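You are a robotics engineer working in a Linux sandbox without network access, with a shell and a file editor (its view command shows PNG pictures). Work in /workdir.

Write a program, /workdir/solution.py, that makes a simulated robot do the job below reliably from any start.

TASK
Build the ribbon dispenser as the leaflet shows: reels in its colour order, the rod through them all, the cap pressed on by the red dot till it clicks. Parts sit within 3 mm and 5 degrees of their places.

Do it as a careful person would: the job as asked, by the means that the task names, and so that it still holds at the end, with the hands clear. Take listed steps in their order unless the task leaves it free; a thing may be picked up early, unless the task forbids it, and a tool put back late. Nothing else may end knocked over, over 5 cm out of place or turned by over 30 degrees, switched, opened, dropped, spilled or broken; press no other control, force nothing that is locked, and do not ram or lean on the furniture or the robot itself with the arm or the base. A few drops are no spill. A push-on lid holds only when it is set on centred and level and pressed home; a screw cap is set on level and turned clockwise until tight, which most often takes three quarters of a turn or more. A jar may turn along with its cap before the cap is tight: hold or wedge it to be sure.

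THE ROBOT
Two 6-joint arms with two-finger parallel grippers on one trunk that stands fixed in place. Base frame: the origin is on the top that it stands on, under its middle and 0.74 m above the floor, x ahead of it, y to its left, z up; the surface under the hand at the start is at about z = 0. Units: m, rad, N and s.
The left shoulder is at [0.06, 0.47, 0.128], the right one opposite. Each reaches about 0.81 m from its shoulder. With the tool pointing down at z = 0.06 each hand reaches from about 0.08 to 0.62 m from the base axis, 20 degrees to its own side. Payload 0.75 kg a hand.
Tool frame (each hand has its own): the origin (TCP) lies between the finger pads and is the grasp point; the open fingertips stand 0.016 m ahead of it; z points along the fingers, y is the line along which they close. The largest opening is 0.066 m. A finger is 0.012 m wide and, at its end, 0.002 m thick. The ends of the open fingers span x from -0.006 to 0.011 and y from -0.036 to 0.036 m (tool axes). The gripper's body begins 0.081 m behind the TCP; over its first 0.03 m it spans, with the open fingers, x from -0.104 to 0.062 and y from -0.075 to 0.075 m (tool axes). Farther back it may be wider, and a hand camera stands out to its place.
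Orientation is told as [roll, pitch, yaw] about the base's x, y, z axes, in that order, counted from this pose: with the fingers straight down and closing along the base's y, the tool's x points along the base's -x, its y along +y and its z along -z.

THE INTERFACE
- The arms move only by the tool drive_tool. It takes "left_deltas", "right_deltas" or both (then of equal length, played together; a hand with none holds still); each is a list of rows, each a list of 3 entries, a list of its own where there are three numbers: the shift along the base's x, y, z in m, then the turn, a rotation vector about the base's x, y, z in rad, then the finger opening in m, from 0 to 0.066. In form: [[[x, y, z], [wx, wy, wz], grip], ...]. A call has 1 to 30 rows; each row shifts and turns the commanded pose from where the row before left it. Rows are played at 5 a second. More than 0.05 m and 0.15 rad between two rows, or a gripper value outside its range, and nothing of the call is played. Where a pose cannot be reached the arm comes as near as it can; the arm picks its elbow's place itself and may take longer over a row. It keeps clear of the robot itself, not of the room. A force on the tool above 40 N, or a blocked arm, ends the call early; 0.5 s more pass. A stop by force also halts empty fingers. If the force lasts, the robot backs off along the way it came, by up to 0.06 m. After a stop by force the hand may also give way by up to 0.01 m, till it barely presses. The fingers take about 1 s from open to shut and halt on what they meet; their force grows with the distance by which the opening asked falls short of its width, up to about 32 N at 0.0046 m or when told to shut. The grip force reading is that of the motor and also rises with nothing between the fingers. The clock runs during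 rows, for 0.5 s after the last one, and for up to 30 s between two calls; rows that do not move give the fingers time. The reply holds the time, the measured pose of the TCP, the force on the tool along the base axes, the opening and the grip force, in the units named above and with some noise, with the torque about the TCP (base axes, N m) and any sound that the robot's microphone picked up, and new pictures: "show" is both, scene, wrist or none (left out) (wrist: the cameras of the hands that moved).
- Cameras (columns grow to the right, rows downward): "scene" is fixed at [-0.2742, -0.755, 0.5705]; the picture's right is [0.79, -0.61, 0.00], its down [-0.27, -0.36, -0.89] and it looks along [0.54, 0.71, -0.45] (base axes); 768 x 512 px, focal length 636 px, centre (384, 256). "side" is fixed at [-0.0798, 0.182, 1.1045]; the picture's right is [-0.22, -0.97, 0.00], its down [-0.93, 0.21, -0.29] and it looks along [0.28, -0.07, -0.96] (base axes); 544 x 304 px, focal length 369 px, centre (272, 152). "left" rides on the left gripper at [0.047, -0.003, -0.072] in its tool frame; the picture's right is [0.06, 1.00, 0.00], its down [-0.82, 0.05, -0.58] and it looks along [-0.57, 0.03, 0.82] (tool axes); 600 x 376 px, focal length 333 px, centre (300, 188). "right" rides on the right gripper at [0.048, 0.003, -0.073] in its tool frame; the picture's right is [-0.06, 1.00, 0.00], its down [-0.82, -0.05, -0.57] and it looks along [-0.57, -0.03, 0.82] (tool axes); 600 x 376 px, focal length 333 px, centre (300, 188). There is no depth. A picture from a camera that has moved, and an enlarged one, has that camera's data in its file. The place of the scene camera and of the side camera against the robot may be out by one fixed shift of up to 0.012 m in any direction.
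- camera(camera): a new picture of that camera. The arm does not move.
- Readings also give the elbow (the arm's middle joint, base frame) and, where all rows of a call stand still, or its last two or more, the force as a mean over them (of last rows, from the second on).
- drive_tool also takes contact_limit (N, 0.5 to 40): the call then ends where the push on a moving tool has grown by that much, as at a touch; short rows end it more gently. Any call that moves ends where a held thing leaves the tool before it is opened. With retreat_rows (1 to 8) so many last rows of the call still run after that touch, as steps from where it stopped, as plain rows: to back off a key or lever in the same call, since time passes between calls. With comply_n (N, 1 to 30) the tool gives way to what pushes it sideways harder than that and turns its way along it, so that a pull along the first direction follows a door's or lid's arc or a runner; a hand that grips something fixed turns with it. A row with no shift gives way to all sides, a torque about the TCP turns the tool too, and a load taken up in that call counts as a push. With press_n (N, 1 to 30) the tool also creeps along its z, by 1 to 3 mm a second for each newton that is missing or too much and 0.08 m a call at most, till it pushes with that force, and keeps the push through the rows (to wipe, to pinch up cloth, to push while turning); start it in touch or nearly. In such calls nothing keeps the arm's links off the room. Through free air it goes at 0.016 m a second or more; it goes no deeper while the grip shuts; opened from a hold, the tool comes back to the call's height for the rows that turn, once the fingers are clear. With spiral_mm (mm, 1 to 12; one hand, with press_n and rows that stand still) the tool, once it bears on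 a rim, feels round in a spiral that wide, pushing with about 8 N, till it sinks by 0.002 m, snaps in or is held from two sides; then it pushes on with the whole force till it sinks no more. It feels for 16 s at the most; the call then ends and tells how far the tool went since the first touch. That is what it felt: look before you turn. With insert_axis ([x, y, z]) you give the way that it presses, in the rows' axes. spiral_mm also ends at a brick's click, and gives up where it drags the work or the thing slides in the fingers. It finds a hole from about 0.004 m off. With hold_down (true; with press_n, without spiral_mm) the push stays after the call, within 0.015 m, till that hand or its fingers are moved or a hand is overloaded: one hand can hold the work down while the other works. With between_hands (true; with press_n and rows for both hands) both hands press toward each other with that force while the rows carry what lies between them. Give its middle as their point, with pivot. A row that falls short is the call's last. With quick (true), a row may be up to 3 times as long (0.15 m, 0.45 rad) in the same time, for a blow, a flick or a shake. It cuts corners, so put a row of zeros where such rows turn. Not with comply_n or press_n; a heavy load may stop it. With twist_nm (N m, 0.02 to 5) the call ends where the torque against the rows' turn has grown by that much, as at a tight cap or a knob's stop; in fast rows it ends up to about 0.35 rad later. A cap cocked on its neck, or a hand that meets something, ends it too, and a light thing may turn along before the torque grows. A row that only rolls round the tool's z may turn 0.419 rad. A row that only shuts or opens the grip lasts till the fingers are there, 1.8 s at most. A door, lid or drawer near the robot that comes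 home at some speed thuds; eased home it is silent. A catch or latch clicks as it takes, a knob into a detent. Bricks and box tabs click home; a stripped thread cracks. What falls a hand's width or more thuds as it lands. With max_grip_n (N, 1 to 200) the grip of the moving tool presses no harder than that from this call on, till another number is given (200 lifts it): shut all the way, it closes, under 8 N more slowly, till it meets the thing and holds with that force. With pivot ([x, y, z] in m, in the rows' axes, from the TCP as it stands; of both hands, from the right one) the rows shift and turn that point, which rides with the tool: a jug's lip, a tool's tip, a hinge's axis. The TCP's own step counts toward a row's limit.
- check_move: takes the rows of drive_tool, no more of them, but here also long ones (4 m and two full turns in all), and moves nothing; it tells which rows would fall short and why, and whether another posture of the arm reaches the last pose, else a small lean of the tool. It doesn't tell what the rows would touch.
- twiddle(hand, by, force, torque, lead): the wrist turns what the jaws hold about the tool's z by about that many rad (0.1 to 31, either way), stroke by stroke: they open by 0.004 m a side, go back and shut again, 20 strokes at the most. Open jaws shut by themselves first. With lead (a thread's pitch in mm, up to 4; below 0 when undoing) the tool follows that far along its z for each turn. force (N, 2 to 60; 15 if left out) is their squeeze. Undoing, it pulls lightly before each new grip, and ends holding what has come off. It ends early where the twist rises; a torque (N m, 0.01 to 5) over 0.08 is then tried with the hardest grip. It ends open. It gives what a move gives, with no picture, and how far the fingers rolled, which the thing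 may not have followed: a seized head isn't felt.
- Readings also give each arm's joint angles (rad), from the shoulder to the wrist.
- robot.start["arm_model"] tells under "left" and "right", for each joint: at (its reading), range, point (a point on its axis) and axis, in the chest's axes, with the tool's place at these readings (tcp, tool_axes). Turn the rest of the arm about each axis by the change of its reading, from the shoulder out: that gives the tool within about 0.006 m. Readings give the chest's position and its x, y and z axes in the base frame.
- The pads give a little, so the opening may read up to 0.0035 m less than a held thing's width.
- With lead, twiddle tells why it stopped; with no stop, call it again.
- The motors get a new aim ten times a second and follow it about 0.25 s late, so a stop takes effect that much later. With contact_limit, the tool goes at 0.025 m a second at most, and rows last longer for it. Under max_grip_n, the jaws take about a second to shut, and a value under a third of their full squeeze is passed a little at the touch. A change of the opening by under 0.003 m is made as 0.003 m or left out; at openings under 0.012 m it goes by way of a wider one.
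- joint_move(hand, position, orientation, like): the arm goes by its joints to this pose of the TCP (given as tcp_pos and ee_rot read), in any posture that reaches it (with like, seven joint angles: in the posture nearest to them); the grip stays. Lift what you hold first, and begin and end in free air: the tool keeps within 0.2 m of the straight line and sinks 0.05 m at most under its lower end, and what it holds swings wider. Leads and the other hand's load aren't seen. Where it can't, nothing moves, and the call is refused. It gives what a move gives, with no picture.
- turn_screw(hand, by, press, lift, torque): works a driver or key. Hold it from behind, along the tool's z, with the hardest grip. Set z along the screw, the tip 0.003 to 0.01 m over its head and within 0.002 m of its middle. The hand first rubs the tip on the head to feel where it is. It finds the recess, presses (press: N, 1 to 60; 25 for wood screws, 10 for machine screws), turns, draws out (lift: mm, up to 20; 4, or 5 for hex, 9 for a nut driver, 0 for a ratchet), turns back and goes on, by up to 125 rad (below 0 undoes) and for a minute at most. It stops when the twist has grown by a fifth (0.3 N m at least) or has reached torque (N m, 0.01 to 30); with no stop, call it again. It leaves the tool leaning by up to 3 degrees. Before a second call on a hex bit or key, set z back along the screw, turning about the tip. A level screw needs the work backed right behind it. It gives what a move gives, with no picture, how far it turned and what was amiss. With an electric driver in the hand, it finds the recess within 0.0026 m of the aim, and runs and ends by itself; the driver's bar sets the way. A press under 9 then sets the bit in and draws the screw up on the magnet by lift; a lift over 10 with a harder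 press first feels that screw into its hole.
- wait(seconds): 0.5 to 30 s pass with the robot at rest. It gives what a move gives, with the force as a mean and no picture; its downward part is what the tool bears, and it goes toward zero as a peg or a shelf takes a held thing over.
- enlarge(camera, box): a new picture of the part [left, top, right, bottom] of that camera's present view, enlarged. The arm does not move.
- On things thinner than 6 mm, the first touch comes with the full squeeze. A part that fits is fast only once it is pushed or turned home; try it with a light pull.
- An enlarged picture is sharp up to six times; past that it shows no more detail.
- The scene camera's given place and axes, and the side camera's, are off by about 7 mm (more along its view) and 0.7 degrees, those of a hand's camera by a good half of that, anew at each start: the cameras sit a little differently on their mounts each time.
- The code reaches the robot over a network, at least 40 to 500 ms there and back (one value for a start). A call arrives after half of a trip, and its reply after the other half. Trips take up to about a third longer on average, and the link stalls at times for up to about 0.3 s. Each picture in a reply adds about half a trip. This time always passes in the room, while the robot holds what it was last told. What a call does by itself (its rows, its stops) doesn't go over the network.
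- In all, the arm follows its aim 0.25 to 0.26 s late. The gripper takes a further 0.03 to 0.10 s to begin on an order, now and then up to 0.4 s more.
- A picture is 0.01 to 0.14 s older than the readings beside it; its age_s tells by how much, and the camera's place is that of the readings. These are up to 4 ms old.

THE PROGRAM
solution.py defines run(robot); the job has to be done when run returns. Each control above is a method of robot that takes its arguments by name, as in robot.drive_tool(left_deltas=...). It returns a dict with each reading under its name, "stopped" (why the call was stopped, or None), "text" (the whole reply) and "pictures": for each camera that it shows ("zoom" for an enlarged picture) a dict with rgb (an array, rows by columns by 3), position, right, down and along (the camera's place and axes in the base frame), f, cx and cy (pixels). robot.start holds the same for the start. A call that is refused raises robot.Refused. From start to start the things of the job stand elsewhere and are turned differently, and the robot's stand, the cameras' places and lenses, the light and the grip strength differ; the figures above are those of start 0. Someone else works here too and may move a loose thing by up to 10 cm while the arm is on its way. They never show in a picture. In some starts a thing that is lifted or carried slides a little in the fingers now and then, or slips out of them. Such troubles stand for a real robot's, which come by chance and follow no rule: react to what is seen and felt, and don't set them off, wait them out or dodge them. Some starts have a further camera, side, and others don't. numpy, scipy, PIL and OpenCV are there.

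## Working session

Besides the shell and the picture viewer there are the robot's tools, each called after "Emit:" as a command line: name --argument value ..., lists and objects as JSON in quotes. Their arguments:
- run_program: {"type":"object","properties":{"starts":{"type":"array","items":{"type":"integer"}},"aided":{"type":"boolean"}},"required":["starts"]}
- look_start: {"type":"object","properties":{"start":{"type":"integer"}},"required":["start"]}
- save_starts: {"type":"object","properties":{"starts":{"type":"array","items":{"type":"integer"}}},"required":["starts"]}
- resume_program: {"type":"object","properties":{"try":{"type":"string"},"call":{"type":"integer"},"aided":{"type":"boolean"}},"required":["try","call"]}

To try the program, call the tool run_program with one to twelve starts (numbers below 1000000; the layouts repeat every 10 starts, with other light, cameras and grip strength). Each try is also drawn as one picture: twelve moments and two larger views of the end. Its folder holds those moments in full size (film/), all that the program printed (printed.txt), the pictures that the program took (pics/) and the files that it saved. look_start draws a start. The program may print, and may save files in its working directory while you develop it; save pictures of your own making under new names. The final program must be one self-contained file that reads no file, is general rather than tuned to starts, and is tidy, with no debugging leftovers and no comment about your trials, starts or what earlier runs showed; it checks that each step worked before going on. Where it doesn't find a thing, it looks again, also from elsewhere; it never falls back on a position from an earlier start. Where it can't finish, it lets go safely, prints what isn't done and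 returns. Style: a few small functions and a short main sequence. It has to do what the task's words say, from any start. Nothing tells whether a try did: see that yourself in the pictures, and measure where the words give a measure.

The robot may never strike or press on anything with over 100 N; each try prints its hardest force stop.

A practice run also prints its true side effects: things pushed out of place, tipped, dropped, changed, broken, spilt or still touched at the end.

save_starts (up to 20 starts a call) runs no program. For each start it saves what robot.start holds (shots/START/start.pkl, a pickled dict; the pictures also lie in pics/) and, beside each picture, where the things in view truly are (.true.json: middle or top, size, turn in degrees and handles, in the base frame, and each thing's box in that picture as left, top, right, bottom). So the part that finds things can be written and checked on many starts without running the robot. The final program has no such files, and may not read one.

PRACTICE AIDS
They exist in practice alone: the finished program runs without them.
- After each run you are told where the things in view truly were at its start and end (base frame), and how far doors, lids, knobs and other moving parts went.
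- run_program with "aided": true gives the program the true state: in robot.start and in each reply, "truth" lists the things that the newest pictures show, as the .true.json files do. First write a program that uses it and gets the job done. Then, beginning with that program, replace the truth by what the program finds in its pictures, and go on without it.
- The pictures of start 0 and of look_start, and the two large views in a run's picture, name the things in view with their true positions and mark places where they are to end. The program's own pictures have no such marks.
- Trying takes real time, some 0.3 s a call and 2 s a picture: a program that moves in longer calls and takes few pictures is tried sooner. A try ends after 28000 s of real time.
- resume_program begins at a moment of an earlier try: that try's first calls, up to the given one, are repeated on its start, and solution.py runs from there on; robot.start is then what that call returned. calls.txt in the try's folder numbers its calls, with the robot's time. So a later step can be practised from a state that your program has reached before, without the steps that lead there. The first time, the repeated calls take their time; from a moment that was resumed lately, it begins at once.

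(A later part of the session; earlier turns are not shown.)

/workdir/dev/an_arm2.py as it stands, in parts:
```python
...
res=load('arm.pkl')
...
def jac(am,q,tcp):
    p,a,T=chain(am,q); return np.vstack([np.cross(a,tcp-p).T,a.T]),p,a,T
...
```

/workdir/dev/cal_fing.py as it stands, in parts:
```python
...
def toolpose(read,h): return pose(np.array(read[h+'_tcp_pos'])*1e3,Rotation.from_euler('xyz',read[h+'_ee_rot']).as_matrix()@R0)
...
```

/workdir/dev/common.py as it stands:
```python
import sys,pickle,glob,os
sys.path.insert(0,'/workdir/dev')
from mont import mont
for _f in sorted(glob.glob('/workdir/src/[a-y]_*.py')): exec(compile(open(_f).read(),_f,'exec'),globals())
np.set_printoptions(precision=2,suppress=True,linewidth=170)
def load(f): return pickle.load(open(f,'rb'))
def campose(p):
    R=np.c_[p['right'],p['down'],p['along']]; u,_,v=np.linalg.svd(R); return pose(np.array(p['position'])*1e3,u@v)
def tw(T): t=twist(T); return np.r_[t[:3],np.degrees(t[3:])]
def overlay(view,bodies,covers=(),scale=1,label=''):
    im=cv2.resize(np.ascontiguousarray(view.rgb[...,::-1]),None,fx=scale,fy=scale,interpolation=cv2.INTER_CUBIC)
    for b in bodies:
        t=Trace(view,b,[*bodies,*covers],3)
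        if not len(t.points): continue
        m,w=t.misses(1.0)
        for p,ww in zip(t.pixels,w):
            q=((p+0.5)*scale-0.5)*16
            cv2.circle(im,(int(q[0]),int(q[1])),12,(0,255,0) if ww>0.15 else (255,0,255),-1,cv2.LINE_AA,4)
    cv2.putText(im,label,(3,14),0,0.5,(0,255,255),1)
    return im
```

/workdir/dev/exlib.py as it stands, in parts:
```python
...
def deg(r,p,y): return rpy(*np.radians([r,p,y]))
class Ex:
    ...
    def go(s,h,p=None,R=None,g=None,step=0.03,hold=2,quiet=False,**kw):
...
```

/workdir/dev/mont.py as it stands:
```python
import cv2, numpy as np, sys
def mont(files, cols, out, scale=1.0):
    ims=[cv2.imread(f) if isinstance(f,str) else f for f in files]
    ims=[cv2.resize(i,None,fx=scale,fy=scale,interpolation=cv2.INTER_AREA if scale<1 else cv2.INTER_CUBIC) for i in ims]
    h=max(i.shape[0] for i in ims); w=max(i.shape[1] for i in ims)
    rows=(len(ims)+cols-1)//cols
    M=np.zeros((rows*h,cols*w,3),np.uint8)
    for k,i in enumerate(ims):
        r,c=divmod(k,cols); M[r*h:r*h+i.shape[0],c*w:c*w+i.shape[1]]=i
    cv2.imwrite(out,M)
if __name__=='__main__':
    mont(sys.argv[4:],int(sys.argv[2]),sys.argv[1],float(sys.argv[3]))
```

View /workdir/dev/m1.png

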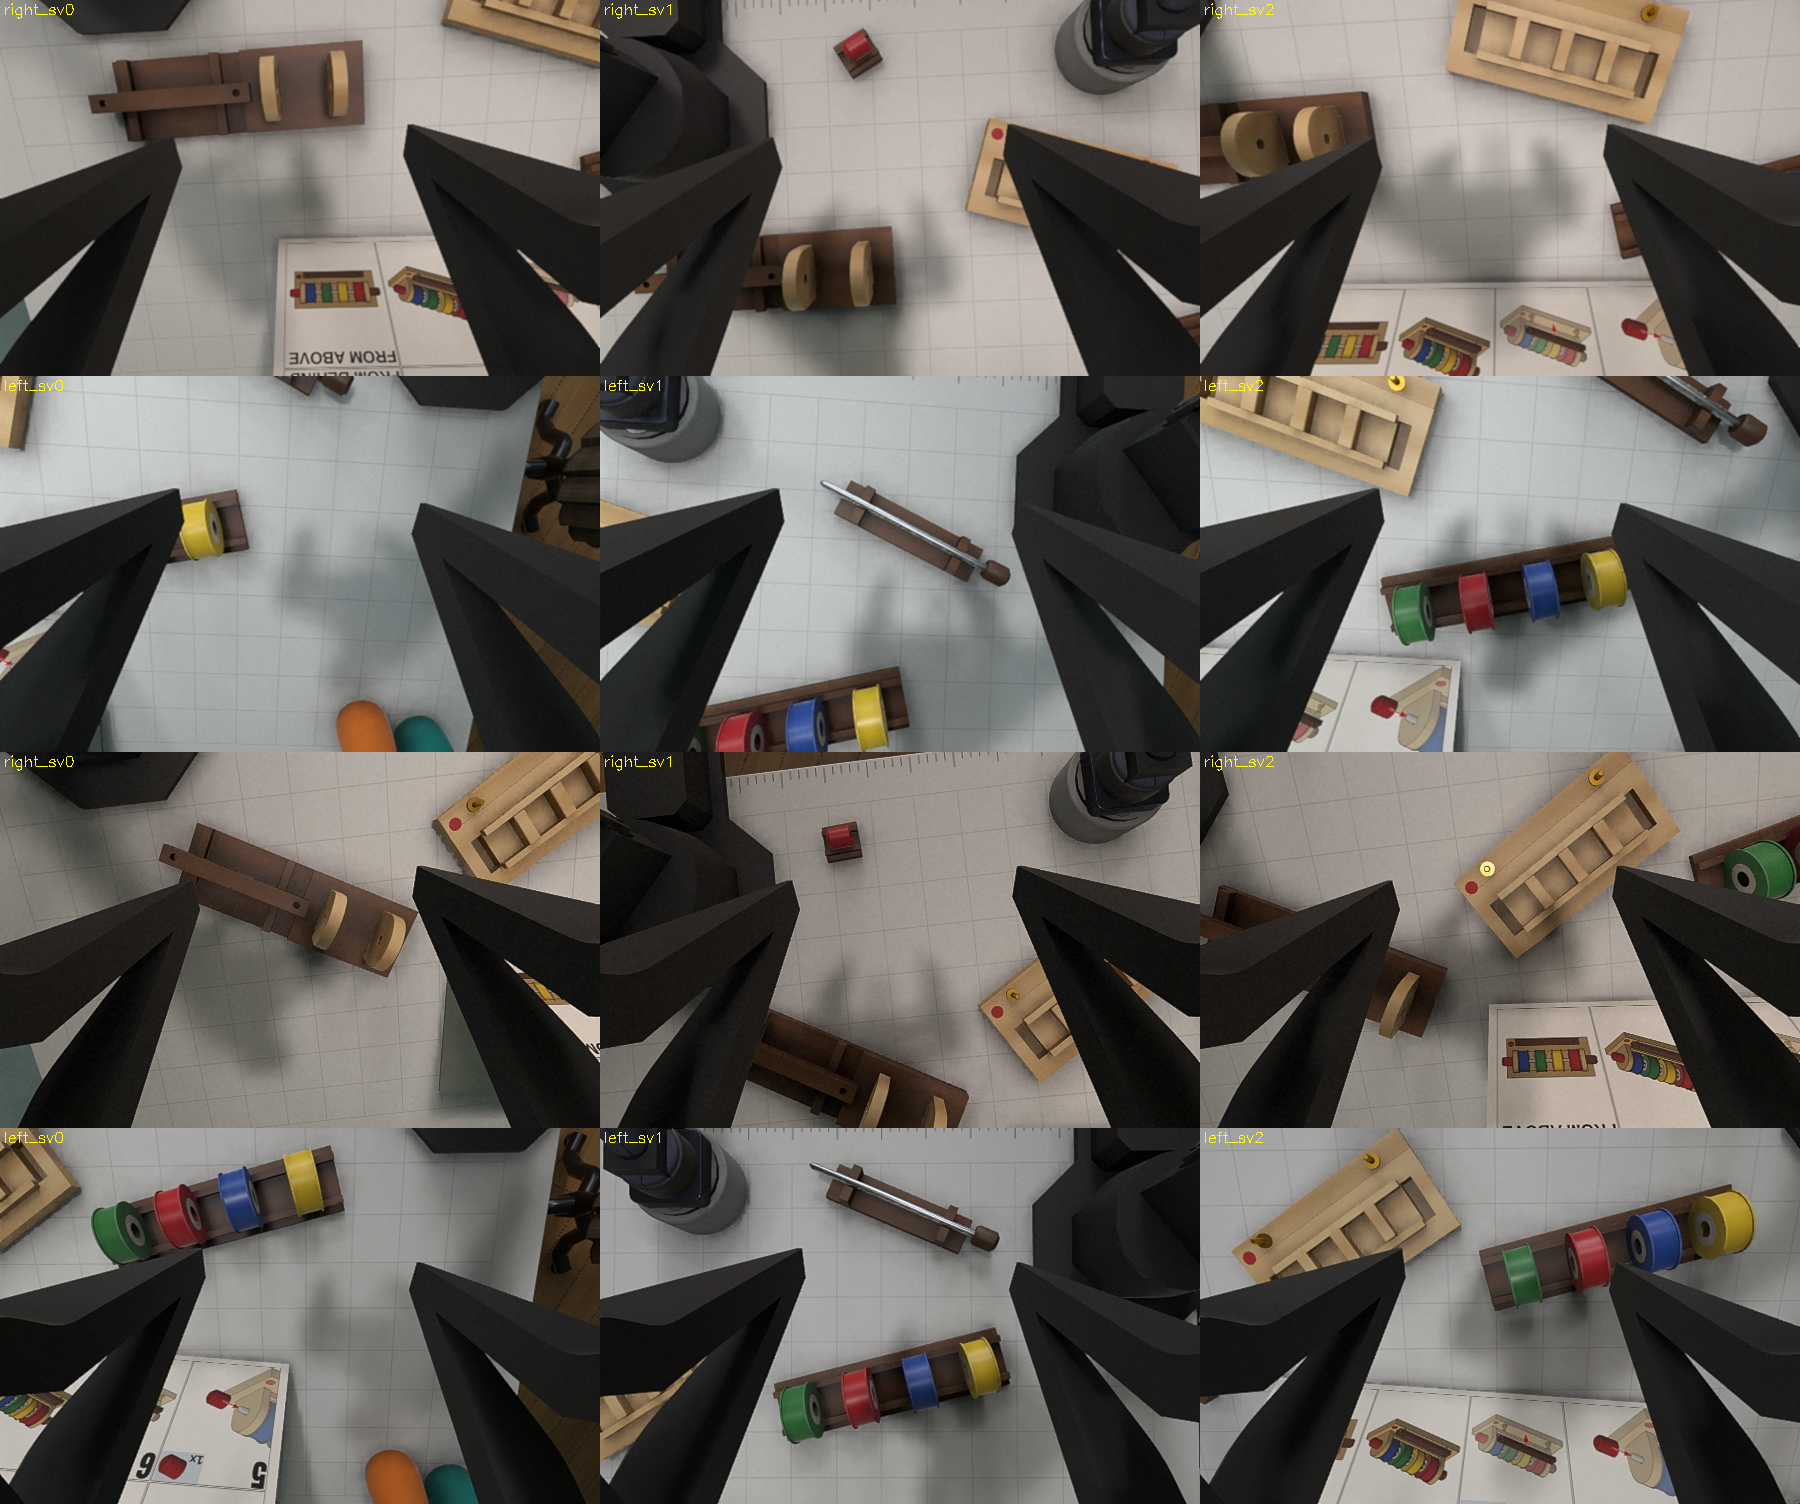

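View /workdir/dev/m2.png

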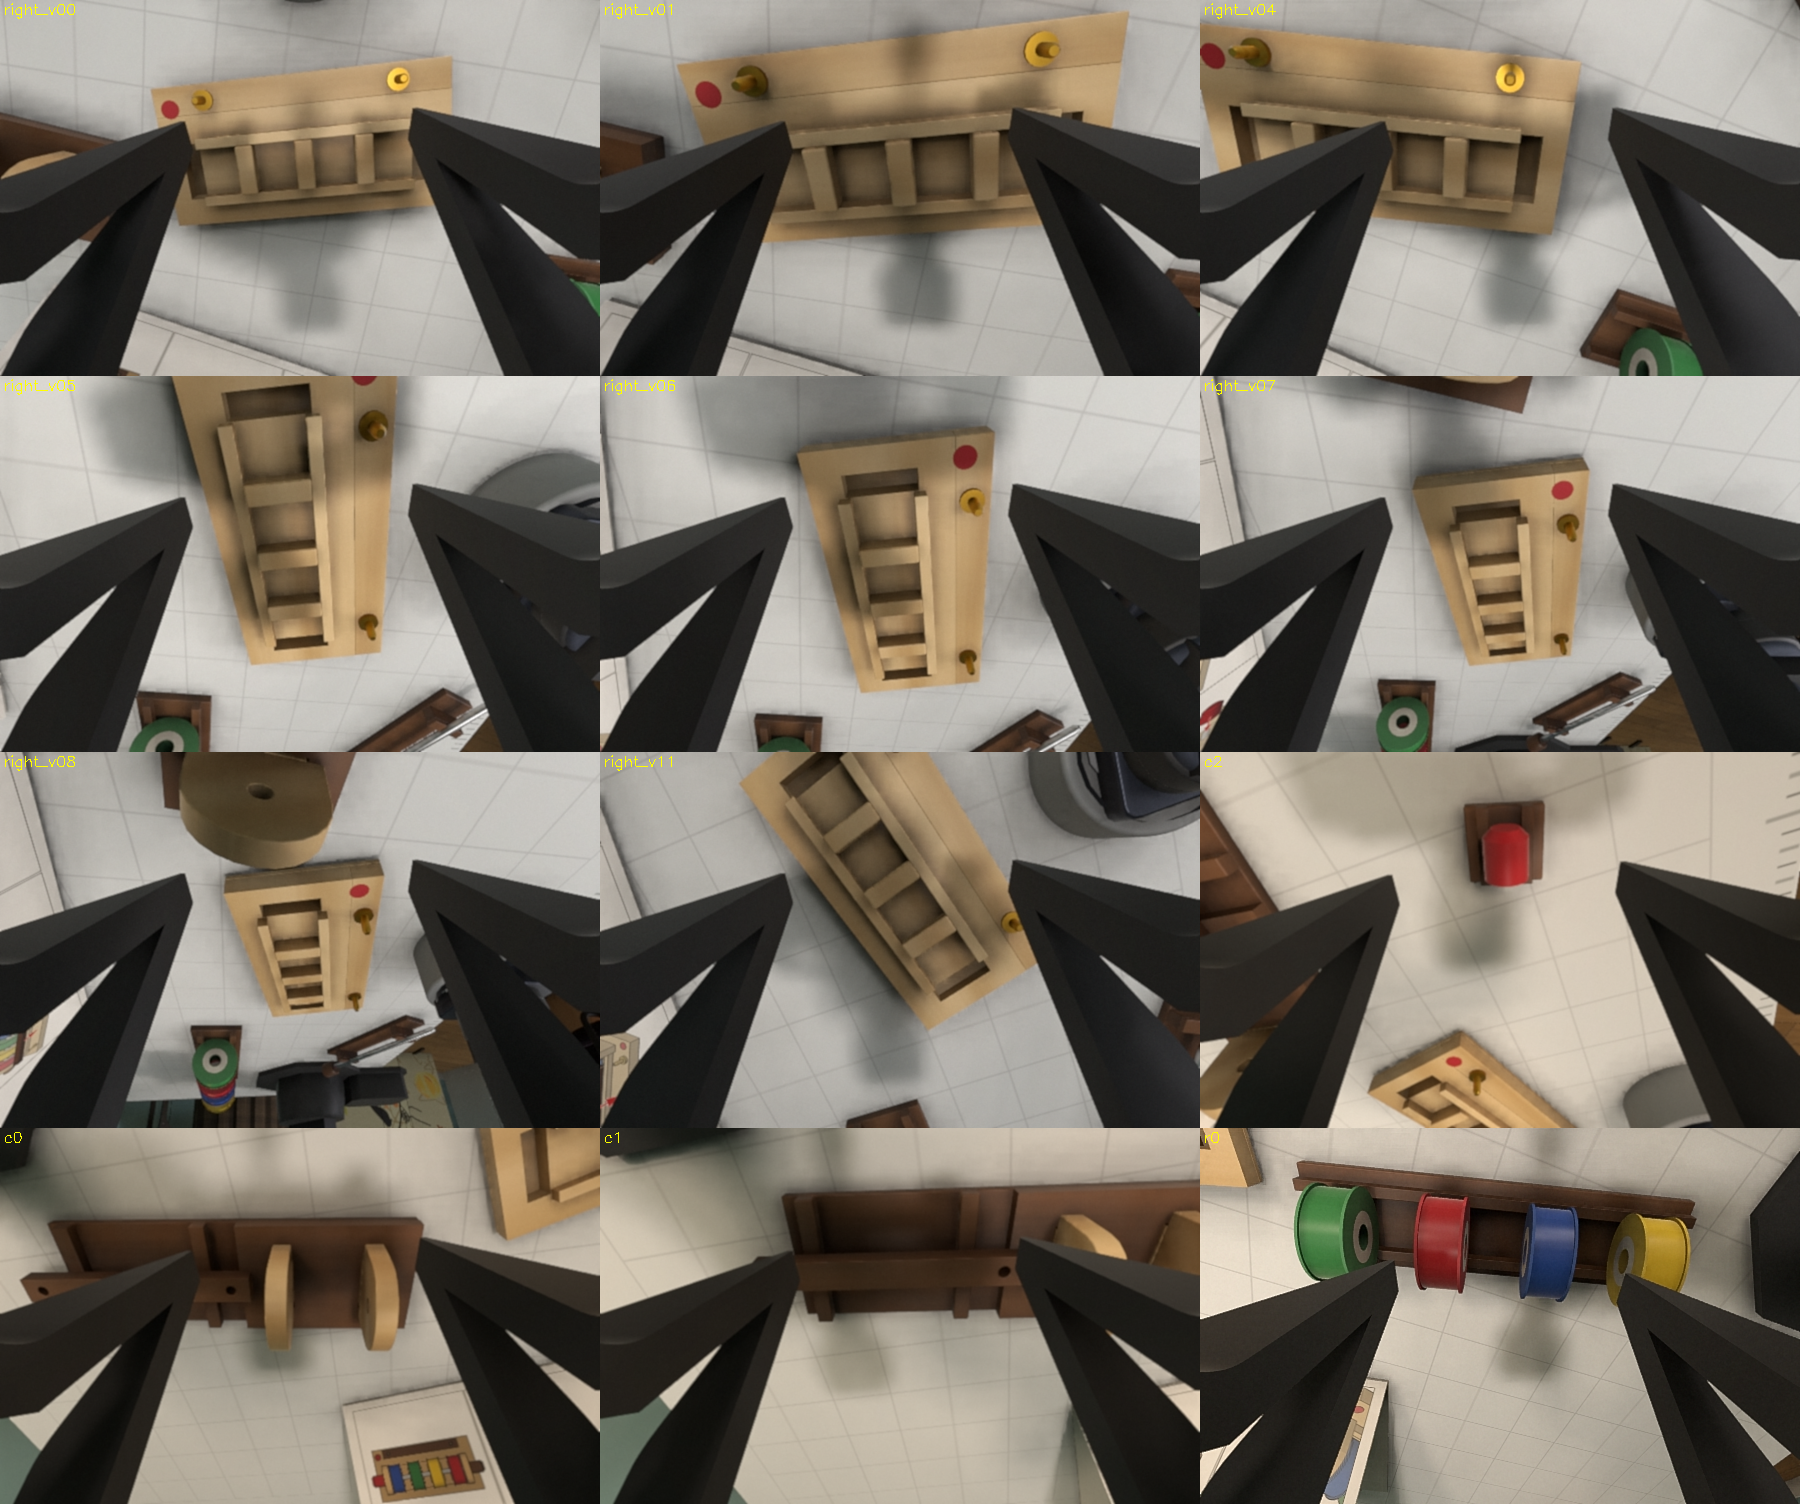

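```bash
cd /workdir/dev && cat > an_arm4.py <<'EOF'
from an_arm2 import *
for s,h in[(2,'right'),(5,'right'),(8,'left'),(8,'right')]:
    L=[l for l in load(f'/workdir/runs/005_start{s}/log.pkl') if l['h']==h]; rows,am,E=res[s,h]; prev=None
    Q=np.array([np.delete(l['read'][h+'_joint angles'],2) for l in L])
    print(s,h,'quant',np.abs(np.exp(2j*np.pi*Q/(2*np.pi/4096)).mean(0)))
    A=[];B=[]
    for i,l in enumerate(L[7:44]):
        R=toolpose(l['read'],h); q=l['read'][h+'_joint angles']; J=jac(am,q,R[:3,3])[0]
        e=np.linalg.solve(J,np.r_[l['p']*1e3-R[:3,3],Rotation.from_matrix(l['R']@R[:3,:3].T).as_rotvec()])*1e3
        F=np.r_[np.array(l['read'].get(h+'_mean force',l['read'][h+'_force']))/1e3,l['read'][h+'_moment']]
        tau=J.T@F; A.append(e); B.append(tau); q=np.delete(q,2)
        if s==2 and prev is not None: print(i,'dq',((q-prev)*1e3).round(0),'e',e.round(1),'tau',tau)
        prev=q
    A=np.array(A)[13:];B=np.array(B)[13:]
    for j in range(6):
        k,c=np.polyfit(A[:,j],B[:,j],1); print('  j',j,'kp',round(-k*1e3,1),'zero at',round(-c/k,1),'res mrad',round(np.std((B[:,j]-c)/k-A[:,j]),2),'range',A[:,j].min().round(1),A[:,j].max().round(1))
print(L[20]['read'])
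EOF
python3 an_arm4.py
```

```text
2 right quant [0.25 0.2  0.13 0.35 0.11 0.11]
1 dq [  82.    9.   92. -167. -147.   90.] e [ -4.5  19.9   9.1  17.  -16.  -14.3] tau [-0.4  -1.74 -1.83  0.07 -0.25  0.01]
2 dq [  11. -144.  275.    1. -101.    0.] e [ -6.9  -7.6  12.1  23.3 -20.9 -27. ] tau [-0.69 -0.18 -3.7  -0.06 -2.1   0.02]
3 dq [ -11.  351. -542.   -5.  171.    9.] e [-11.2  21.2 -18.   15.2  -0.  -13.4] tau [ 0.55  1.53  4.43 -0.09  2.59  0.02]
4 dq [ -57.  117. -272.  133.  328. -531.] e [ -3.5  21.5 -19.9   6.7   9.3 -11.5] tau [ 1.22  1.6   4.66 -0.14  3.15  0.02]
5 dq [  87. -473.  742. -273. -415. -970.] e [ 14.6 -10.5  10.9 -23.8 -19.6  12.8] tau [-0.29 -0.28 -3.87  0.05 -2.24  0.08]
6 dq [  12. -127.  152.    0.  -28.    5.] e [ 15.5  -5.7  13.8 -23.7 -24.3  21.1] tau [-0.4  -0.2  -3.6  -0.07 -1.99  0.03]
7 dq [  33. -243.  256.  -27. -194.   40.] e [ 17.3   3.1  16.3 -26.9 -29.2  28.8] tau [-0.37 -0.29 -3.24 -0.19 -1.62 -0.01]
8 dq [  49. -244.  260.  -55. -190.   74.] e [ 25.1  17.   13.2 -38.4 -32.   53.3] tau [-0.4  -0.34 -3.11 -0.23 -1.47  0.03]
9 dq [ -45.  220. -239.   53.  180.  -74.] e [ 11.9  28.   -4.  -24.8 -19.8  26.8] tau [ 0.26  0.79  3.19  0.03  1.32 -0.05]
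10 dq [ -31.  234. -256.   26.  193.  -40.] e [ 11.2  26.9  -6.7 -21.8 -13.4  22.5] tau [ 0.33  0.76  3.42  0.1   1.58 -0.  ]
11 dq [-100.  509. -740.  159.  533.  437.] e [  2.5  22.  -19.1  -3.5   2.6   8.3] tau [ 0.74  1.1   3.95 -0.18  2.27  0.  ]
12 dq [  49. -167.  368.   -7. -479. 1040.] e [ -1.4 -12.1   4.1  11.6 -14.   -3.1] tau [-0.72 -0.33 -4.21  0.06 -2.66 -0.01]
13 dq [-14.  -2.   2.  -2.   0. -11.] e [ -6.6  -5.6  -5.3  14.7  -8.6 -11.6] tau [ 0.08  1.21  0.1   0.09 -0.63  0.05]
14 dq [16.  0.  0. -3.  0. 16.] e [ -2.2 -10.6   3.3  15.7 -13.2  -8.2] tau [-0.73  0.01 -3.11  0.01 -2.04 -0.  ]
15 dq [17. -5.  5.  0. -5. 19.] e [ -2.7 -12.1   5.1  17.5 -12.8  -8.4] tau [-0.8  -0.26 -4.31  0.06 -2.73 -0.03]
16 dq [ -9.  -2.   2.   0.   0. -10.] e [-11.5  -5.7  -2.7  17.4  -8.6 -18.8] tau [ 0.05  1.11 -0.19  0.13 -0.75  0.07]
17 dq [ -1.   0. -28.   0.   7.  -2.] e [ -6.2  19.3 -11.8  16.7  -4.9 -10.6] tau [ 0.31  1.44  3.87 -0.18  1.88 -0.02]
18 dq [-2.  0. 17.  0. -2.  0.] e [ -9.6  -5.9   7.9  18.2 -14.6 -15.7] tau [-0.18 -0.74 -3.34  0.27 -1.81  0.03]
19 dq [ -2. -16.  35.   0. -10.  -5.] e [-10.9 -13.7   7.8  17.7 -14.3 -17.8] tau [-0.17 -0.33 -4.23  0.35 -2.61  0.02]
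20 dq [  0.   0. -17.   0.   2.   0.] e [ -6.6  12.1 -12.5  18.3  -3.9 -10.5] tau [ 0.2   1.55  3.13 -0.14  1.26  0.02]
21 dq [  0.   0. -16.  -2.  24.   2.] e [ -6.6   3.6 -11.5  15.6  -5.7  -8.1] tau [ 0.13  2.03  3.09 -0.18  0.96 -0.02]
22 dq [  0.   0.   0.   0. -14.   0.] e [ -6.1  11.9   4.7  17.2 -13.8 -12.1] tau [-0.38 -1.26 -2.56  0.09 -1.01  0.02]
23 dq [  0.   0.  16.   0. -23.  -2.] e [ -6.2  20.2   5.2  20.1 -15.5 -14.8] tau [-0.07 -1.8  -2.44  0.2  -0.63  0.02]
24 dq [ 0.  0. -2.  0. 14.  0.] e [ -6.5  10.9  -7.9  18.5  -7.3 -10.9] tau [ 0.25  1.45  3.25 -0.16  1.38 -0.02]
25 dq [ -3.  -1.  23.  12. -42.  -7.] e [ -7.2 -11.3   4.4  19.2 -13.4 -20.3] tau [-0.23 -0.26 -3.87  0.26 -2.38  0.07]
26 dq [  0.   0. -14.  -7.  35.   7.] e [ -3.8  12.5 -18.1  13.9   1.6 -10.5] tau [ 0.16  1.83  3.11 -0.14  1.09  0.01]
27 dq [  5.  12. -42. -16.  53.  17.] e [ -3.4  25.1 -13.6  16.8  -2.  -12.8] tau [ 0.15  1.16  4.31 -0.26  2.29 -0.  ]
28 dq [  0.   0.  17.   9. -39.  -8.] e [ -7.9   1.4   6.2  20.7 -13.1 -18.5] tau [-0.01 -1.06 -3.04  0.19 -1.43  0.02]
29 dq [-19.  -2.   2.  40.   7. -30.] e [ -7.7   8.    0.4  20.   -6.3 -16.3] tau [ 0.26 -0.12 -0.48  0.1  -0.51 -0.02]
30 dq [ 12.   0.   3. -31. -10.  17.] e [ -1.9   0.6   2.6  13.3 -11.6  -7.7] tau [-0.68 -0.74 -3.24  0.04 -1.74 -0.04]
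31 dq [ 19.   0.   4. -42. -11.  30.] e [ -2.1  -5.9   5.   12.4 -12.6  -8.9] tau [-0.57 -0.65 -3.77  0.06 -2.22 -0.01]
32 dq [-12.   0.   2.  35.   6. -21.] e [ -9.5   2.3  -2.6  18.3  -5.2 -16.4] tau [ 0.29  0.35 -0.75  0.12 -0.92  0.02]
33 dq [ -2.   0.  -2.   2.   8. -37.] e [ -7.1   7.3  -9.3  16.3  -4.4 -18.9] tau [ 0.48  1.55  2.52 -0.08  0.8   0.01]
34 dq [ 0. -2.  0.  0. -3. 32.] e [ -6.5   2.9  -0.9  16.3 -11.3 -10.1] tau [-0.1   0.35 -0.68  0.06 -0.43  0.01]
35 dq [  0.   0.   3.   0. -11.  42.] e [ -7.3  -1.4   3.   18.1 -10.2 -13.5] tau [-0.16 -0.63 -3.39  0.25 -1.85 -0.04]
36 dq [  0.   0.   0.   0.   0. -32.] e [ -7.5   3.5  -4.4  18.4  -0.9 -21.2] tau [-0.14  0.45 -0.61  0.03 -0.88  0.04]
  j 0 kp 67.6 zero at -7.6 res mrad 4.33 range -11.5 -1.9
  j 1 kp -26.2 zero at -7.7 res mrad 39.23 range -13.7 25.1
  j 2 kp 363.9 zero at -3.8 res mrad 2.38 range -18.1 7.9
  j 3 kp -28.0 zero at 15.4 res mrad 5.33 range 12.4 20.7
  j 4 kp -228.3 zero at -6.1 res mrad 4.25 range -15.5 1.6
  j 5 kp 4.7 zero at -11.9 res mrad 4.97 range -21.2 -7.7
5 right quant [0.1  0.24 0.2  0.38 0.23 0.12]
  j 0 kp 40.6 zero at 2.3 res mrad 4.52 range -0.6 8.0
  j 1 kp -31.1 zero at -7.6 res mrad 33.33 range -13.4 28.6
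  j 2 kp 344.4 zero at -10.4 res mrad 2.53 range -22.9 2.2
  j 3 kp 3.5 zero at -6.0 res mrad 42.22 range -7.9 -0.3
  j 4 kp -245.0 zero at -1.2 res mrad 3.89 range -13.5 6.4
  j 5 kp 8.3 zero at 2.5 res mrad 2.1 range -2.7 6.9
8 left quant [0.28 0.32 0.2  0.24 0.07 0.24]
  j 0 kp 66.7 zero at -9.6 res mrad 4.44 range -13.6 -4.0
  j 1 kp -23.4 zero at -37.0 res mrad 41.38 range -34.6 2.8
  j 2 kp 467.4 zero at -0.9 res mrad 2.8 range -9.1 9.5
  j 3 kp -1.2 zero at 2.0 res mrad 140.51 range 12.5 19.5
  j 4 kp -190.6 zero at -6.4 res mrad 8.37 range -14.6 -3.0
  j 5 kp 4.0 zero at -13.3 res mrad 6.93 range -20.1 -7.4
8 right quant [0.09 0.2  0.12 0.31 0.29 0.24]
  j 0 kp 56.1 zero at 2.9 res mrad 6.62 range -0.6 8.8
  j 1 kp -38.3 zero at -24.7 res mrad 29.49 range -39.0 5.8
  j 2 kp 275.0 zero at 3.9 res mrad 6.56 range -10.0 23.8
  j 3 kp -5.9 zero at -3.2 res mrad 20.27 range -6.9 5.7
  j 4 kp -286.1 zero at -5.2 res mrad 4.46 range -18.7 0.8
  j 5 kp 3.8 zero at 12.5 res mrad 6.51 range 4.9 18.2
{'stopped': None, 'time_s': 55.8, 'left_tcp_pos': [0.259, 0.3308, 0.2699], 'left_ee_rot': [0.007, 0.0, -0.004], 'left_force': [1.4, -1.2, 0.2], 'left_mean force': [1.66, -1.27, 0.75], 'left_moment': [-0.02, 0.02, -0.02], 'left_opening': 0.0659, 'left_gripper_force': 0.1, 'left_joint angles': [0.614, -0.372, 0.0, 1.806, -0.003, 1.71, 0.609], 'left_elbow': [0.016, 0.5012, 0.429], 'right_tcp_pos': [0.1308, 0.0216, 0.0946], 'right_ee_rot': [-0.029, 0.192, 0.267], 'right_force': [1.6, 6.0, -2.3], 'right_mean force': [1.07, 6.92, -2.56], 'right_moment': [0.12, 0.0, -0.07], 'right_opening': 0.0659, 'right_gripper_force': 0.1, 'right_joint angles': [1.365, 0.618, 0.0, 1.114, 0.157, 1.527, 1.079], 'right_elbow': [0.1049, -0.2529, 0.338], "right joints allow a turn about the tool's z of":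 [1.92, -4.014], 'chest position': [0.0001, 0.0, 0.1279], 'chest axes': [[1.0, 0.0, 0.0], [0.0, 1.0, 0.0], [0.0, 0.0, 1.0]]}
```

```bash
cd /workdir && python3 - <<'EOF'
import pickle,json,glob,numpy as np
st=pickle.load(open('shots/0/start.pkl','rb'))
for h in('left','right'):
    for k,v in st['arm_model'][h].items(): print(h,k,v)
for s in range(10):
    T={}
    for f in glob.glob(f'shots/{s}/pics/*.true.json'):
        for t in json.load(open(f))['things']: T.setdefault(t['name'],t)
    print(s,{k.split()[-1]+k[0]:(T[k]['centre'][:2],T[k]['yaw']) for k in ('dispenser base','reel rod','red rod cap','guide bar','reel cradle','parts board') if k in T})
EOF
cp dev/exlib.py solution.py; cat >> solution.py <<'EOF'

def run(robot):
    e=Ex(robot)
    e.go('right',[0.26,-0.33,0.27],deg(0,0,0),quiet=True); e.go('left',[0.16,0.2,0.2],deg(0,0,-90),quiet=True)
    p0,Ra=e.cmd['left']; sh=np.array([0.06,0.47,0])
    import re
    first=True
    for z in (0.026,0.049,0.10):
      for bear,rel in ((-90,0),(-90,30),(-90,-30),(-110,0),(-110,30),(-65,0),(-65,-30),(-45,-45)):
        out=[]
        for lean in (-15,0,10,20,30):
            R=deg(0,-lean,bear+rel); u=np.array([np.cos(np.radians(bear)),np.sin(np.radians(bear)),0])
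            p=sh+0.30*u+[0,0,z]
            rows=[[(p-p0).tolist(),Rot.from_matrix(R@Ra.T).as_rotvec().tolist(),0.04]]+[[(-0.007*u).tolist(),[0,0,0],0.04]]*29
            r=robot.check_move(left_deltas=rows)
            if first: print(r['text'],list(r.keys())); first=False
            m=re.search(r'rows? (\d+)',r['text'])
            out.append((lean,307-7*int(m.group(1)) if m else None, re.findall(r'\(([^;)]*)',r['text'])[:1]))
        print(z,bear,rel,out)
    # creep
    e.go('left',[0.2,0.05,0.15],deg(0,-20,-90))
    for i in range(8):
        r=robot.wait(seconds=2); print(r['time_s'],r['left_tcp_pos'],r['left_ee_rot'])
    e.go('left',[0.2,0.10,0.18],deg(0,-20,-90))
    for i in range(8):
        r=robot.wait(seconds=0.5); print(r['time_s'],r['left_tcp_pos'],r['left_ee_rot'])
EOF
```

```text
left at [-0.09285, -0.29217, 0.0, 1.69279, -0.00262, 1.75004, -0.09233]
left range [[-3.05433, 3.05433], [-1.81514, 1.22173], [0.0, 0.0], [0.03491, 3.10669], [-3.05433, 3.05433], [-1.8326, 2.19911], [-3.05433, 3.05433]]
left point [[0.06, 0.47, -0.048], [0.06, 0.47, 0.0], [0.06, 0.47, 0.0], [0.0307, 0.4673, 0.3045], [0.227, 0.4855, 0.3383], [0.3251, 0.4947, 0.3553], [0.3242, 0.4948, 0.2505]]
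left axis [[0.0, 0.0, -1.0], [-0.0926, 0.9957, 0.0], [0.0, 0.0, 0.0], [-0.0926, 0.9957, 0.0], [-0.9813, -0.0913, -0.1693], [-0.0931, 0.9957, 0.0026], [0.0093, -0.0017, 1.0]]
left slides [False, False, False, False, False, False, False]
left tcp [0.3234, 0.495, 0.1555]
left tool_axes [[-1.0, -0.0018, 0.0085], [-0.0018, 1.0, 0.0017], [-0.0085, 0.0017, -1.0]]
right at [0.00087, -0.06685, 0.0, 1.72927, 0.0007, 1.49069, 0.00227]
right range [[-3.05433, 3.05433], [-1.81514, 1.22173], [0.0, 0.0], [0.03491, 3.10669], [-3.05433, 3.05433], [-1.8326, 2.19911], [-3.05433, 3.05433]]
right point [[0.06, -0.47, -0.048], [0.06, -0.47, 0.0], [0.06, -0.47, 0.0], [0.0994, -0.47, 0.3033], [0.2986, -0.4698, 0.285], [0.3981, -0.4697, 0.2759], [0.3969, -0.4696, 0.1712]]
right axis [[0.0, 0.0, 1.0], [-0.0009, 1.0, 0.0], [0.0, 0.0, 0.0], [-0.0009, 1.0, 0.0], [0.9958, 0.0009, -0.0915], [-0.0008, 1.0, 0.0007], [-0.0115, 0.0007, -0.9999]]
right slides [False, False, False, False, False, False, False]
right tcp [0.3959, -0.4696, 0.0762]
right tool_axes [[-0.9999, 0.0022, 0.0107], [0.0022, 1.0, 0.0007], [-0.0107, 0.0007, -0.9999]]
0 {'based': ([0.202, 0.037], -94.0), 'rodr': ([0.029, 0.167], 10.0), 'capr': ([-0.001, -0.175], 123.0), 'barg': ([0.171, -0.279], -104.0), 'cradler': ([0.234, 0.31], -61.0), 'boardp': ([0.188, -0.216], -104.0)}
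1 {'based': ([0.183, -0.087], -89.0), 'rodr': ([0.022, 0.214], 8.0), 'capr': ([0.024, -0.224], 115.0), 'barg': ([0.313, -0.355], -88.0), 'cradler': ([0.173, 0.235], -99.0), 'boardp': ([0.311, -0.29], -88.0)}
2 {'based': ([0.149, -0.046], -107.0), 'rodr': ([0.11, 0.257], -25.0), 'capr': ([-0.008, -0.265], 120.0), 'barg': ([0.228, -0.425], -88.0), 'cradler': ([0.313, 0.133], -77.0), 'boardp': ([0.226, -0.36], -88.0)}
3 {'based': ([0.176, -0.06], -63.0), 'rodr': ([0.003, 0.222], -32.0), 'capr': ([0.1, -0.238], 82.0), 'barg': ([0.217, -0.388], -106.0), 'cradler': ([0.169, 0.199], -104.0), 'boardp': ([0.236, -0.325], -106.0)}
4 {'based': ([0.173, -0.049], -73.0), 'rodr': ([0.028, 0.206], 24.0), 'capr': ([0.075, -0.286], 73.0), 'barg': ([0.244, -0.376], -98.0), 'cradler': ([0.17, 0.212], -75.0), 'boardp': ([0.253, -0.312], -98.0)}
5 {'based': ([0.202, -0.045], -58.0), 'rodr': ([0.024, 0.224], -23.0), 'capr': ([0.015, -0.286], 94.0), 'barg': ([0.251, -0.365], -118.0), 'cradler': ([0.216, 0.211], -76.0), 'boardp': ([0.281, -0.307], -118.0)}
6 {'based': ([0.181, 0.062], -87.0), 'rodr': ([0.01, 0.242], 7.0), 'capr': ([0.098, -0.172], 127.0), 'barg': ([0.183, -0.26], -91.0), 'cradler': ([0.194, 0.347], -101.0), 'boardp': ([0.184, -0.195], -91.0)}
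7 {'based': ([0.204, -0.039], -83.0), 'rodr': ([0.085, 0.223], -1.0), 'capr': ([0.144, -0.329], 101.0), 'barg': ([0.258, -0.412], -81.0), 'cradler': ([0.231, 0.23], -88.0), 'boardp': ([0.247, -0.347], -81.0)}
8 {'based': ([0.143, 0.023], -75.0), 'rodr': ([0.008, 0.249], -28.0), 'capr': ([0.035, -0.22], 71.0), 'barg': ([0.187, -0.304], -95.0), 'cradler': ([0.23, 0.323], -90.0), 'boardp': ([0.192, -0.239], -95.0)}
9 {'based': ([0.206, 0.063], -101.0), 'rodr': ([0.058, 0.201], 23.0), 'capr': ([0.062, -0.232], 58.0), 'barg': ([0.182, -0.262], -123.0), 'cradler': ([0.243, 0.34], -104.0), 'boardp': ([0.217, -0.208], -123.0)}
```

Emit:
run_program --starts '[4]' --aided true

```text
start 4: the program ran to its end; ended at 91 s after 140 calls; force stops 0; side effects: none; picture: runs/006_start4/film.png
truly, at the start (base frame, m): dispenser base middle [0.173, -0.049, 0.018], turned -73.0 degrees; dispenser cheek middle [0.267, -0.218, 0.043], turned -98.0 degrees; dispenser cheek middle [0.258, -0.277, 0.043], turned -98.0 degrees; red satin reel middle [0.178, 0.183, 0.038], turned -75.0 degrees; yellow satin reel middle [0.147, 0.3, 0.038], turned -75.0 degrees; green satin reel middle [0.193, 0.125, 0.038], turned -75.0 degrees; blue satin reel middle [0.162, 0.241, 0.038], turned -75.0 degrees; guide bar middle [0.244, -0.376, 0.024], turned -98.0 degrees; reel rod middle [0.028, 0.206, 0.024], turned 24.0 degrees; red rod cap middle [0.075, -0.286, 0.02], turned 73.0 degrees; parts board middle [0.253, -0.312, 0.009], turned -98.0 degrees; orange overlock cone middle [0.53, 0.455, 0.051], turned -90.0 degrees; reel cradle middle [0.17, 0.212, 0.008], turned -75.0 degrees; teal overlock cone middle [0.55, 0.53, 0.051], turned -90.0 degrees; cap rest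 middle [0.075, -0.286, 0.006], turned -107.0 degrees
truly, at the end (base frame, m): dispenser base middle [0.173, -0.049, 0.018], turned -73.0 degrees; dispenser cheek middle [0.267, -0.218, 0.043], turned -98.0 degrees; dispenser cheek middle [0.258, -0.277, 0.043], turned -98.0 degrees; red satin reel middle [0.178, 0.183, 0.038], turned -75.0 degrees; yellow satin reel middle [0.147, 0.3, 0.038], turned -75.0 degrees; green satin reel middle [0.193, 0.125, 0.038], turned -75.0 degrees; blue satin reel middle [0.162, 0.241, 0.038], turned -75.0 degrees; guide bar middle [0.244, -0.376, 0.024], turned -98.0 degrees; reel rod middle [0.028, 0.206, 0.024], turned 24.0 degrees; red rod cap middle [0.075, -0.286, 0.02], turned 73.0 degrees; reel cradle middle [0.17, 0.212, 0.008], turned -75.0 degrees; rod rest middle [0.031, 0.202, 0.012], turned -66.0 degrees; parts board middle [0.253, -0.312, 0.009], turned -98.0 degrees; leaflet middle [0.467, -0.025, 0.133], turned -81.0 degrees; cap rest middle [0.075, -0.286, 0.006], turned -107.0 degrees
would meet the robot's body"]), (20, 104, ["row 29: the arm would meet the robot's body"]), (30, 111, ["row 28: the arm would meet the robot's body"])]
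0.1 -110 30 [(-15, 125, ["row 26: the arm would meet the robot's body"]), (0, 132, ["row 25: the arm would meet the robot's body"]), (10, 125, ["row 26: the arm would meet the robot's body"]), (20, 125, ["row 26: the arm would meet the robot's body"]), (30, 132, ["row 25: the arm would meet the robot's body"])]
0.1 -65 0 [(-15, 97, ["row 30: the arm would meet the robot's body"]), (0, 104, ["row 29: the arm would meet the robot's body"]), (10, 97, ["row 30: the arm would meet the robot's body"]), (20, 97, ["row 30: the arm would meet the robot's body"]), (30, 111, ["row 28: the arm would meet the robot's body"])]
0.1 -65 -30 [(-15, 118, ["row 27: the arm would meet the robot's body"]), (0, 118, ["row 27: the arm would meet the robot's body"]), (10, 118, ["row 27: the arm would meet the robot's body"]), (20, 118, ["row 27: the arm would meet the robot's body"]), (30, 125, ["row 26: the arm would meet the robot's body"])]
0.1 -45 -45 [(-15, 104, ["row 29: the arm would meet the robot's body"]), (0, 104, ["row 29: the arm would meet the robot's body"]), (10, 104, ["row 29: the arm would meet the robot's body"]), (20, 104, ["row 29: the arm would meet the robot's body"]), (30, 125, ["row 26: the arm would meet the robot's body"])]
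left t 55.4 cmd [0.2  0.05 0.15] err [-3.2  6.5 -1.8] rot [ 0.46  0.59 -0.22] F [-4.5, 10.6, -1.8] op 0.0661 None
58.3 [0.1972, 0.0554, 0.1488] [-0.009, -0.344, -1.571]
61.2 [0.1974, 0.0549, 0.149] [-0.008, -0.346, -1.571]
64.1 [0.1976, 0.0545, 0.1492] [-0.008, -0.346, -1.571]
66.9 [0.1976, 0.0541, 0.1493] [-0.008, -0.348, -1.571]
69.8 [0.1976, 0.0539, 0.1493] [-0.008, -0.348, -1.571]
72.7 [0.1977, 0.0537, 0.1492] [-0.008, -0.348, -1.571]
75.6 [0.1978, 0.0535, 0.1492] [-0.008, -0.348, -1.571]
78.5 [0.1978, 0.0534, 0.149] [-0.008, -0.348, -1.571]
left t 80.2 cmd [0.2  0.1  0.18] err [ -0.5  -1.4 -10.3] rot [ 1.04  0.76 -0.28] F [4.8, -11.5, 0.3] op 0.0661 None
81.5 [0.1994, 0.0989, 0.1696] [-0.014, -0.331, -1.571]
83.0 [0.1994, 0.0994, 0.1697] [-0.016, -0.331, -1.571]
84.3 [0.1993, 0.0997, 0.1697] [-0.016, -0.331, -1.571]
85.7 [0.1992, 0.0999, 0.1697] [-0.016, -0.33, -1.571]
87.1 [0.1993, 0.0998, 0.1696] [-0.016, -0.33, -1.571]
88.5 [0.1992, 0.1, 0.1696] [-0.016, -0.33, -1.569]
89.9 [0.1992, 0.1002, 0.1697] [-0.016, -0.33, -1.569]
91.3 [0.1991, 0.1003, 0.1698] [-0.016, -0.332, -1.569]
```

```bash
cd /workdir; head -c 1500 runs/006_start4/printed.txt; echo; grep -E "^0\.[0-9]+ -" runs/006_start4/printed.txt | sed -e "s/\[\"row [0-9]*: the arm would meet the robot's body\"\]/B/g" ; python3 - <<'EOF'
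import numpy as np
for s,(x,y,a) in enumerate([(0.029,0.167,10),(0.022,0.214,8),(0.11,0.257,-25),(0.003,0.222,-32),(0.028,0.206,24),(0.024,0.224,-23),(0.01,0.242,7),(0.085,0.223,-1),(0.008,0.249,-28),(0.058,0.201,23)]):
    u=np.array([np.cos(np.radians(a-90)),np.sin(np.radians(a-90))]); k=np.array([x,y])-0.0935*u; d=k-[0.06,0.47]; b=np.degrees(np.arctan2(d[1],d[0]))
    print(s,'knob dist',round(np.linalg.norm(d)*1e3),'bearing',round(b),'rel',round(a-90-b))
EOF
```

```text
left hand would fall short: row 27, 28, 29, 30 (row 27: the arm would meet the robot's body; short by 0.004 m and 0.0 rad; no clear posture reaches the last pose from here) ['stopped', 'text', 'left hand would fall short', 'truth', 'pictures']
0.026 -90 0 [(-15, 118, ["row 27: the arm would meet the robot's body"]), (0, 132, ["row 25: the arm would meet the robot's body"]), (10, 139, ["row 24: the arm would meet the robot's body"]), (20, 188, ["row 17: the arm would meet the robot's body"]), (30, 202, ["row 15: the arm would meet the robot's body"])]
0.026 -90 30 [(-15, 132, ["row 25: the arm would meet the robot's body"]), (0, 146, ["row 23: the arm would meet the robot's body"]), (10, 153, ["row 22: the arm would meet the robot's body"]), (20, 181, ["row 18: the arm would meet the robot's body"]), (30, 188, ["row 17: the arm would meet the robot's body"])]
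0.026 -90 -30 [(-15, 139, ["row 24: the arm would meet the robot's body"]), (0, 153, ["row 22: the arm would meet the robot's body"]), (10, 167, ["row 20: the arm would meet the robot's body"]), (20, 174, ["row 19: the arm would meet the robot's body"]), (30, 181, ["row 18: the arm would meet the robot's body"])]
0.026 -110 0 [(-15, 111, ["row 28: the arm would meet the robot's body"]), (0, 125, ["row 26: the arm would meet the robot's body"]), (10, 132, ["row 25: the arm would meet the robot's body"]), (20, 195, ["row 16: the arm would meet the robot's body"]), (30, 202, ["row 15: the arm would meet the robot's body"])]

0.026 -90 0 [(-15, 118, B), (0, 132, B), (10, 139, B), (20, 188, B), (30, 202, B)]
0.026 -90 30 [(-15, 132, B), (0, 146, B), (10, 153, B), (20, 181, B), (30, 188, B)]
0.026 -90 -30 [(-15, 139, B), (0, 153, B), (10, 167, B), (20, 174, B), (30, 181, B)]
0.026 -110 0 [(-15, 111, B), (0, 125, B), (10, 132, B), (20, 195, B), (30, 202, B)]
0.026 -110 30 [(-15, 139, B), (0, 153, B), (10, 160, B), (20, 174, B), (30, 181, B)]
0.026 -65 0 [(-15, 118, B), (0, 132, B), (10, 139, B), (20, 181, B), (30, 202, B)]
0.026 -65 -30 [(-15, 132, B), (0, 146, B), (10, 153, B), (20, 181, B), (30, 195, B)]
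0.026 -45 -45 [(-15, 153, B), (0, 167, B), (10, 174, B), (20, 181, B), (30, 188, B)]
0.049 -90 0 [(-15, 118, B), (0, 118, B), (10, 132, B), (20, 139, B), (30, 188, B)]
0.049 -90 30 [(-15, 125, B), (0, 132, B), (10, 139, B), (20, 153, B), (30, 174, B)]
0.049 -90 -30 [(-15, 139, B), (0, 146, B), (10, 153, B), (20, 167, B), (30, 174, B)]
0.049 -110 0 [(-15, 118, B), (0, 118, B), (10, 125, B), (20, 139, B), (30, 195, B)]
0.049 -110 30 [(-15, 132, B), (0, 139, B), (10, 153, B), (20, 167, B), (30, 174, B)]
0.049 -65 0 [(-15, 118, B), (0, 125, B), (10, 125, B), (20, 139, B), (30, 167, B)]
0.049 -65 -30 [(-15, 132, B), (0, 139, B), (10, 146, B), (20, 160, B), (30, 167, B)]
0.049 -45 -45 [(-15, 146, B), (0, 153, B), (10, 160, B), (20, 174, B), (30, 188, B)]
0.1 -90 0 [(-15, 104, B), (0, 111, B), (10, 111, B), (20, 104, B), (30, 111, B)]
0.1 -90 30 [(-15, 111, B), (0, 118, B), (10, 111, B), (20, 118, B), (30, 132, B)]
0.1 -90 -30 [(-15, 125, B), (0, 132, B), (10, 125, B), (20, 125, B), (30, 125, B)]
0.1 -110 0 [(-15, 104, B), (0, 111, B), (10, 111, B), (20, 104, B), (30, 111, B)]
0.1 -110 30 [(-15, 125, B), (0, 132, B), (10, 125, B), (20, 125, B), (30, 132, B)]
0.1 -65 0 [(-15, 97, B), (0, 104, B), (10, 97, B), (20, 97, B), (30, 111, B)]
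0.1 -65 -30 [(-15, 118, B), (0, 118, B), (10, 118, B), (20, 118, B), (30, 125, B)]
0.1 -45 -45 [(-15, 104, B), (0, 104, B), (10, 104, B), (20, 104, B), (30, 125, B)]
0 knob dist 216 bearing -103 rel 23
1 knob dist 171 bearing -107 rel 25
2 knob dist 156 bearing -55 rel -60
3 knob dist 169 bearing -93 rel -29
4 knob dist 192 bearing -111 rel 45
5 knob dist 160 bearing -90 rel -23
6 knob dist 148 bearing -114 rel 31
7 knob dist 156 bearing -80 rel -11
8 knob dist 139 bearing -93 rel -25
9 knob dist 187 bearing -102 rel 35
```

```bash
cd /workdir/dev && cat > col1.py <<'EOF'
from common import *
def balance(rgb):
    im=cv2.GaussianBlur(rgb.astype(np.float32),(0,0),1.0)+1
    lo,hi=im.min(2),im.max(2)
    pale=im[(lo>0.6*hi)&(lo>0.75*np.percentile(lo,97))]
    return im/np.median(pale,axis=0)
def hsv(rgb):
    return cv2.cvtColor(balance(rgb),cv2.COLOR_RGB2HSV)
ims=[]
pics=[load(f'/workdir/runs/005_start{s}/{n}.pkl')['pic'] for s in(2,5,8) for n in('right_sv0','right_sv1','left_sv1','left_sv2')]
for p in pics:
    H=hsv(p['rgb']); h=(H[...,0]+60)%360-60; s=H[...,1]; v=H[...,2]
    hist=np.histogram2d(s[v>0.2].ravel(),h[v>0.2].ravel(),bins=(100,300),range=((0,1),(-40,260)))[0]
    im=cv2.resize(cv2.applyColorMap(np.clip(np.log1p(hist)*45,0,255).astype(np.uint8),cv2.COLORMAP_INFERNO),(600,200),interpolation=cv2.INTER_NEAREST)
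    for a in range(-20,260,20): cv2.putText(im,str(a),((a+40)*2-8,195),0,0.3,(255,255,255),1); im[::4,(a+40)*2]=128
    im[40::40,::4]=128
    ims.append(np.vstack([np.clip(balance(p['rgb'])*200,0,255).astype(np.uint8)[...,::-1],im]))
mont(ims,4,'m1.png',0.8)
EOF
python3 col1.py
```

```text
(no output)
```

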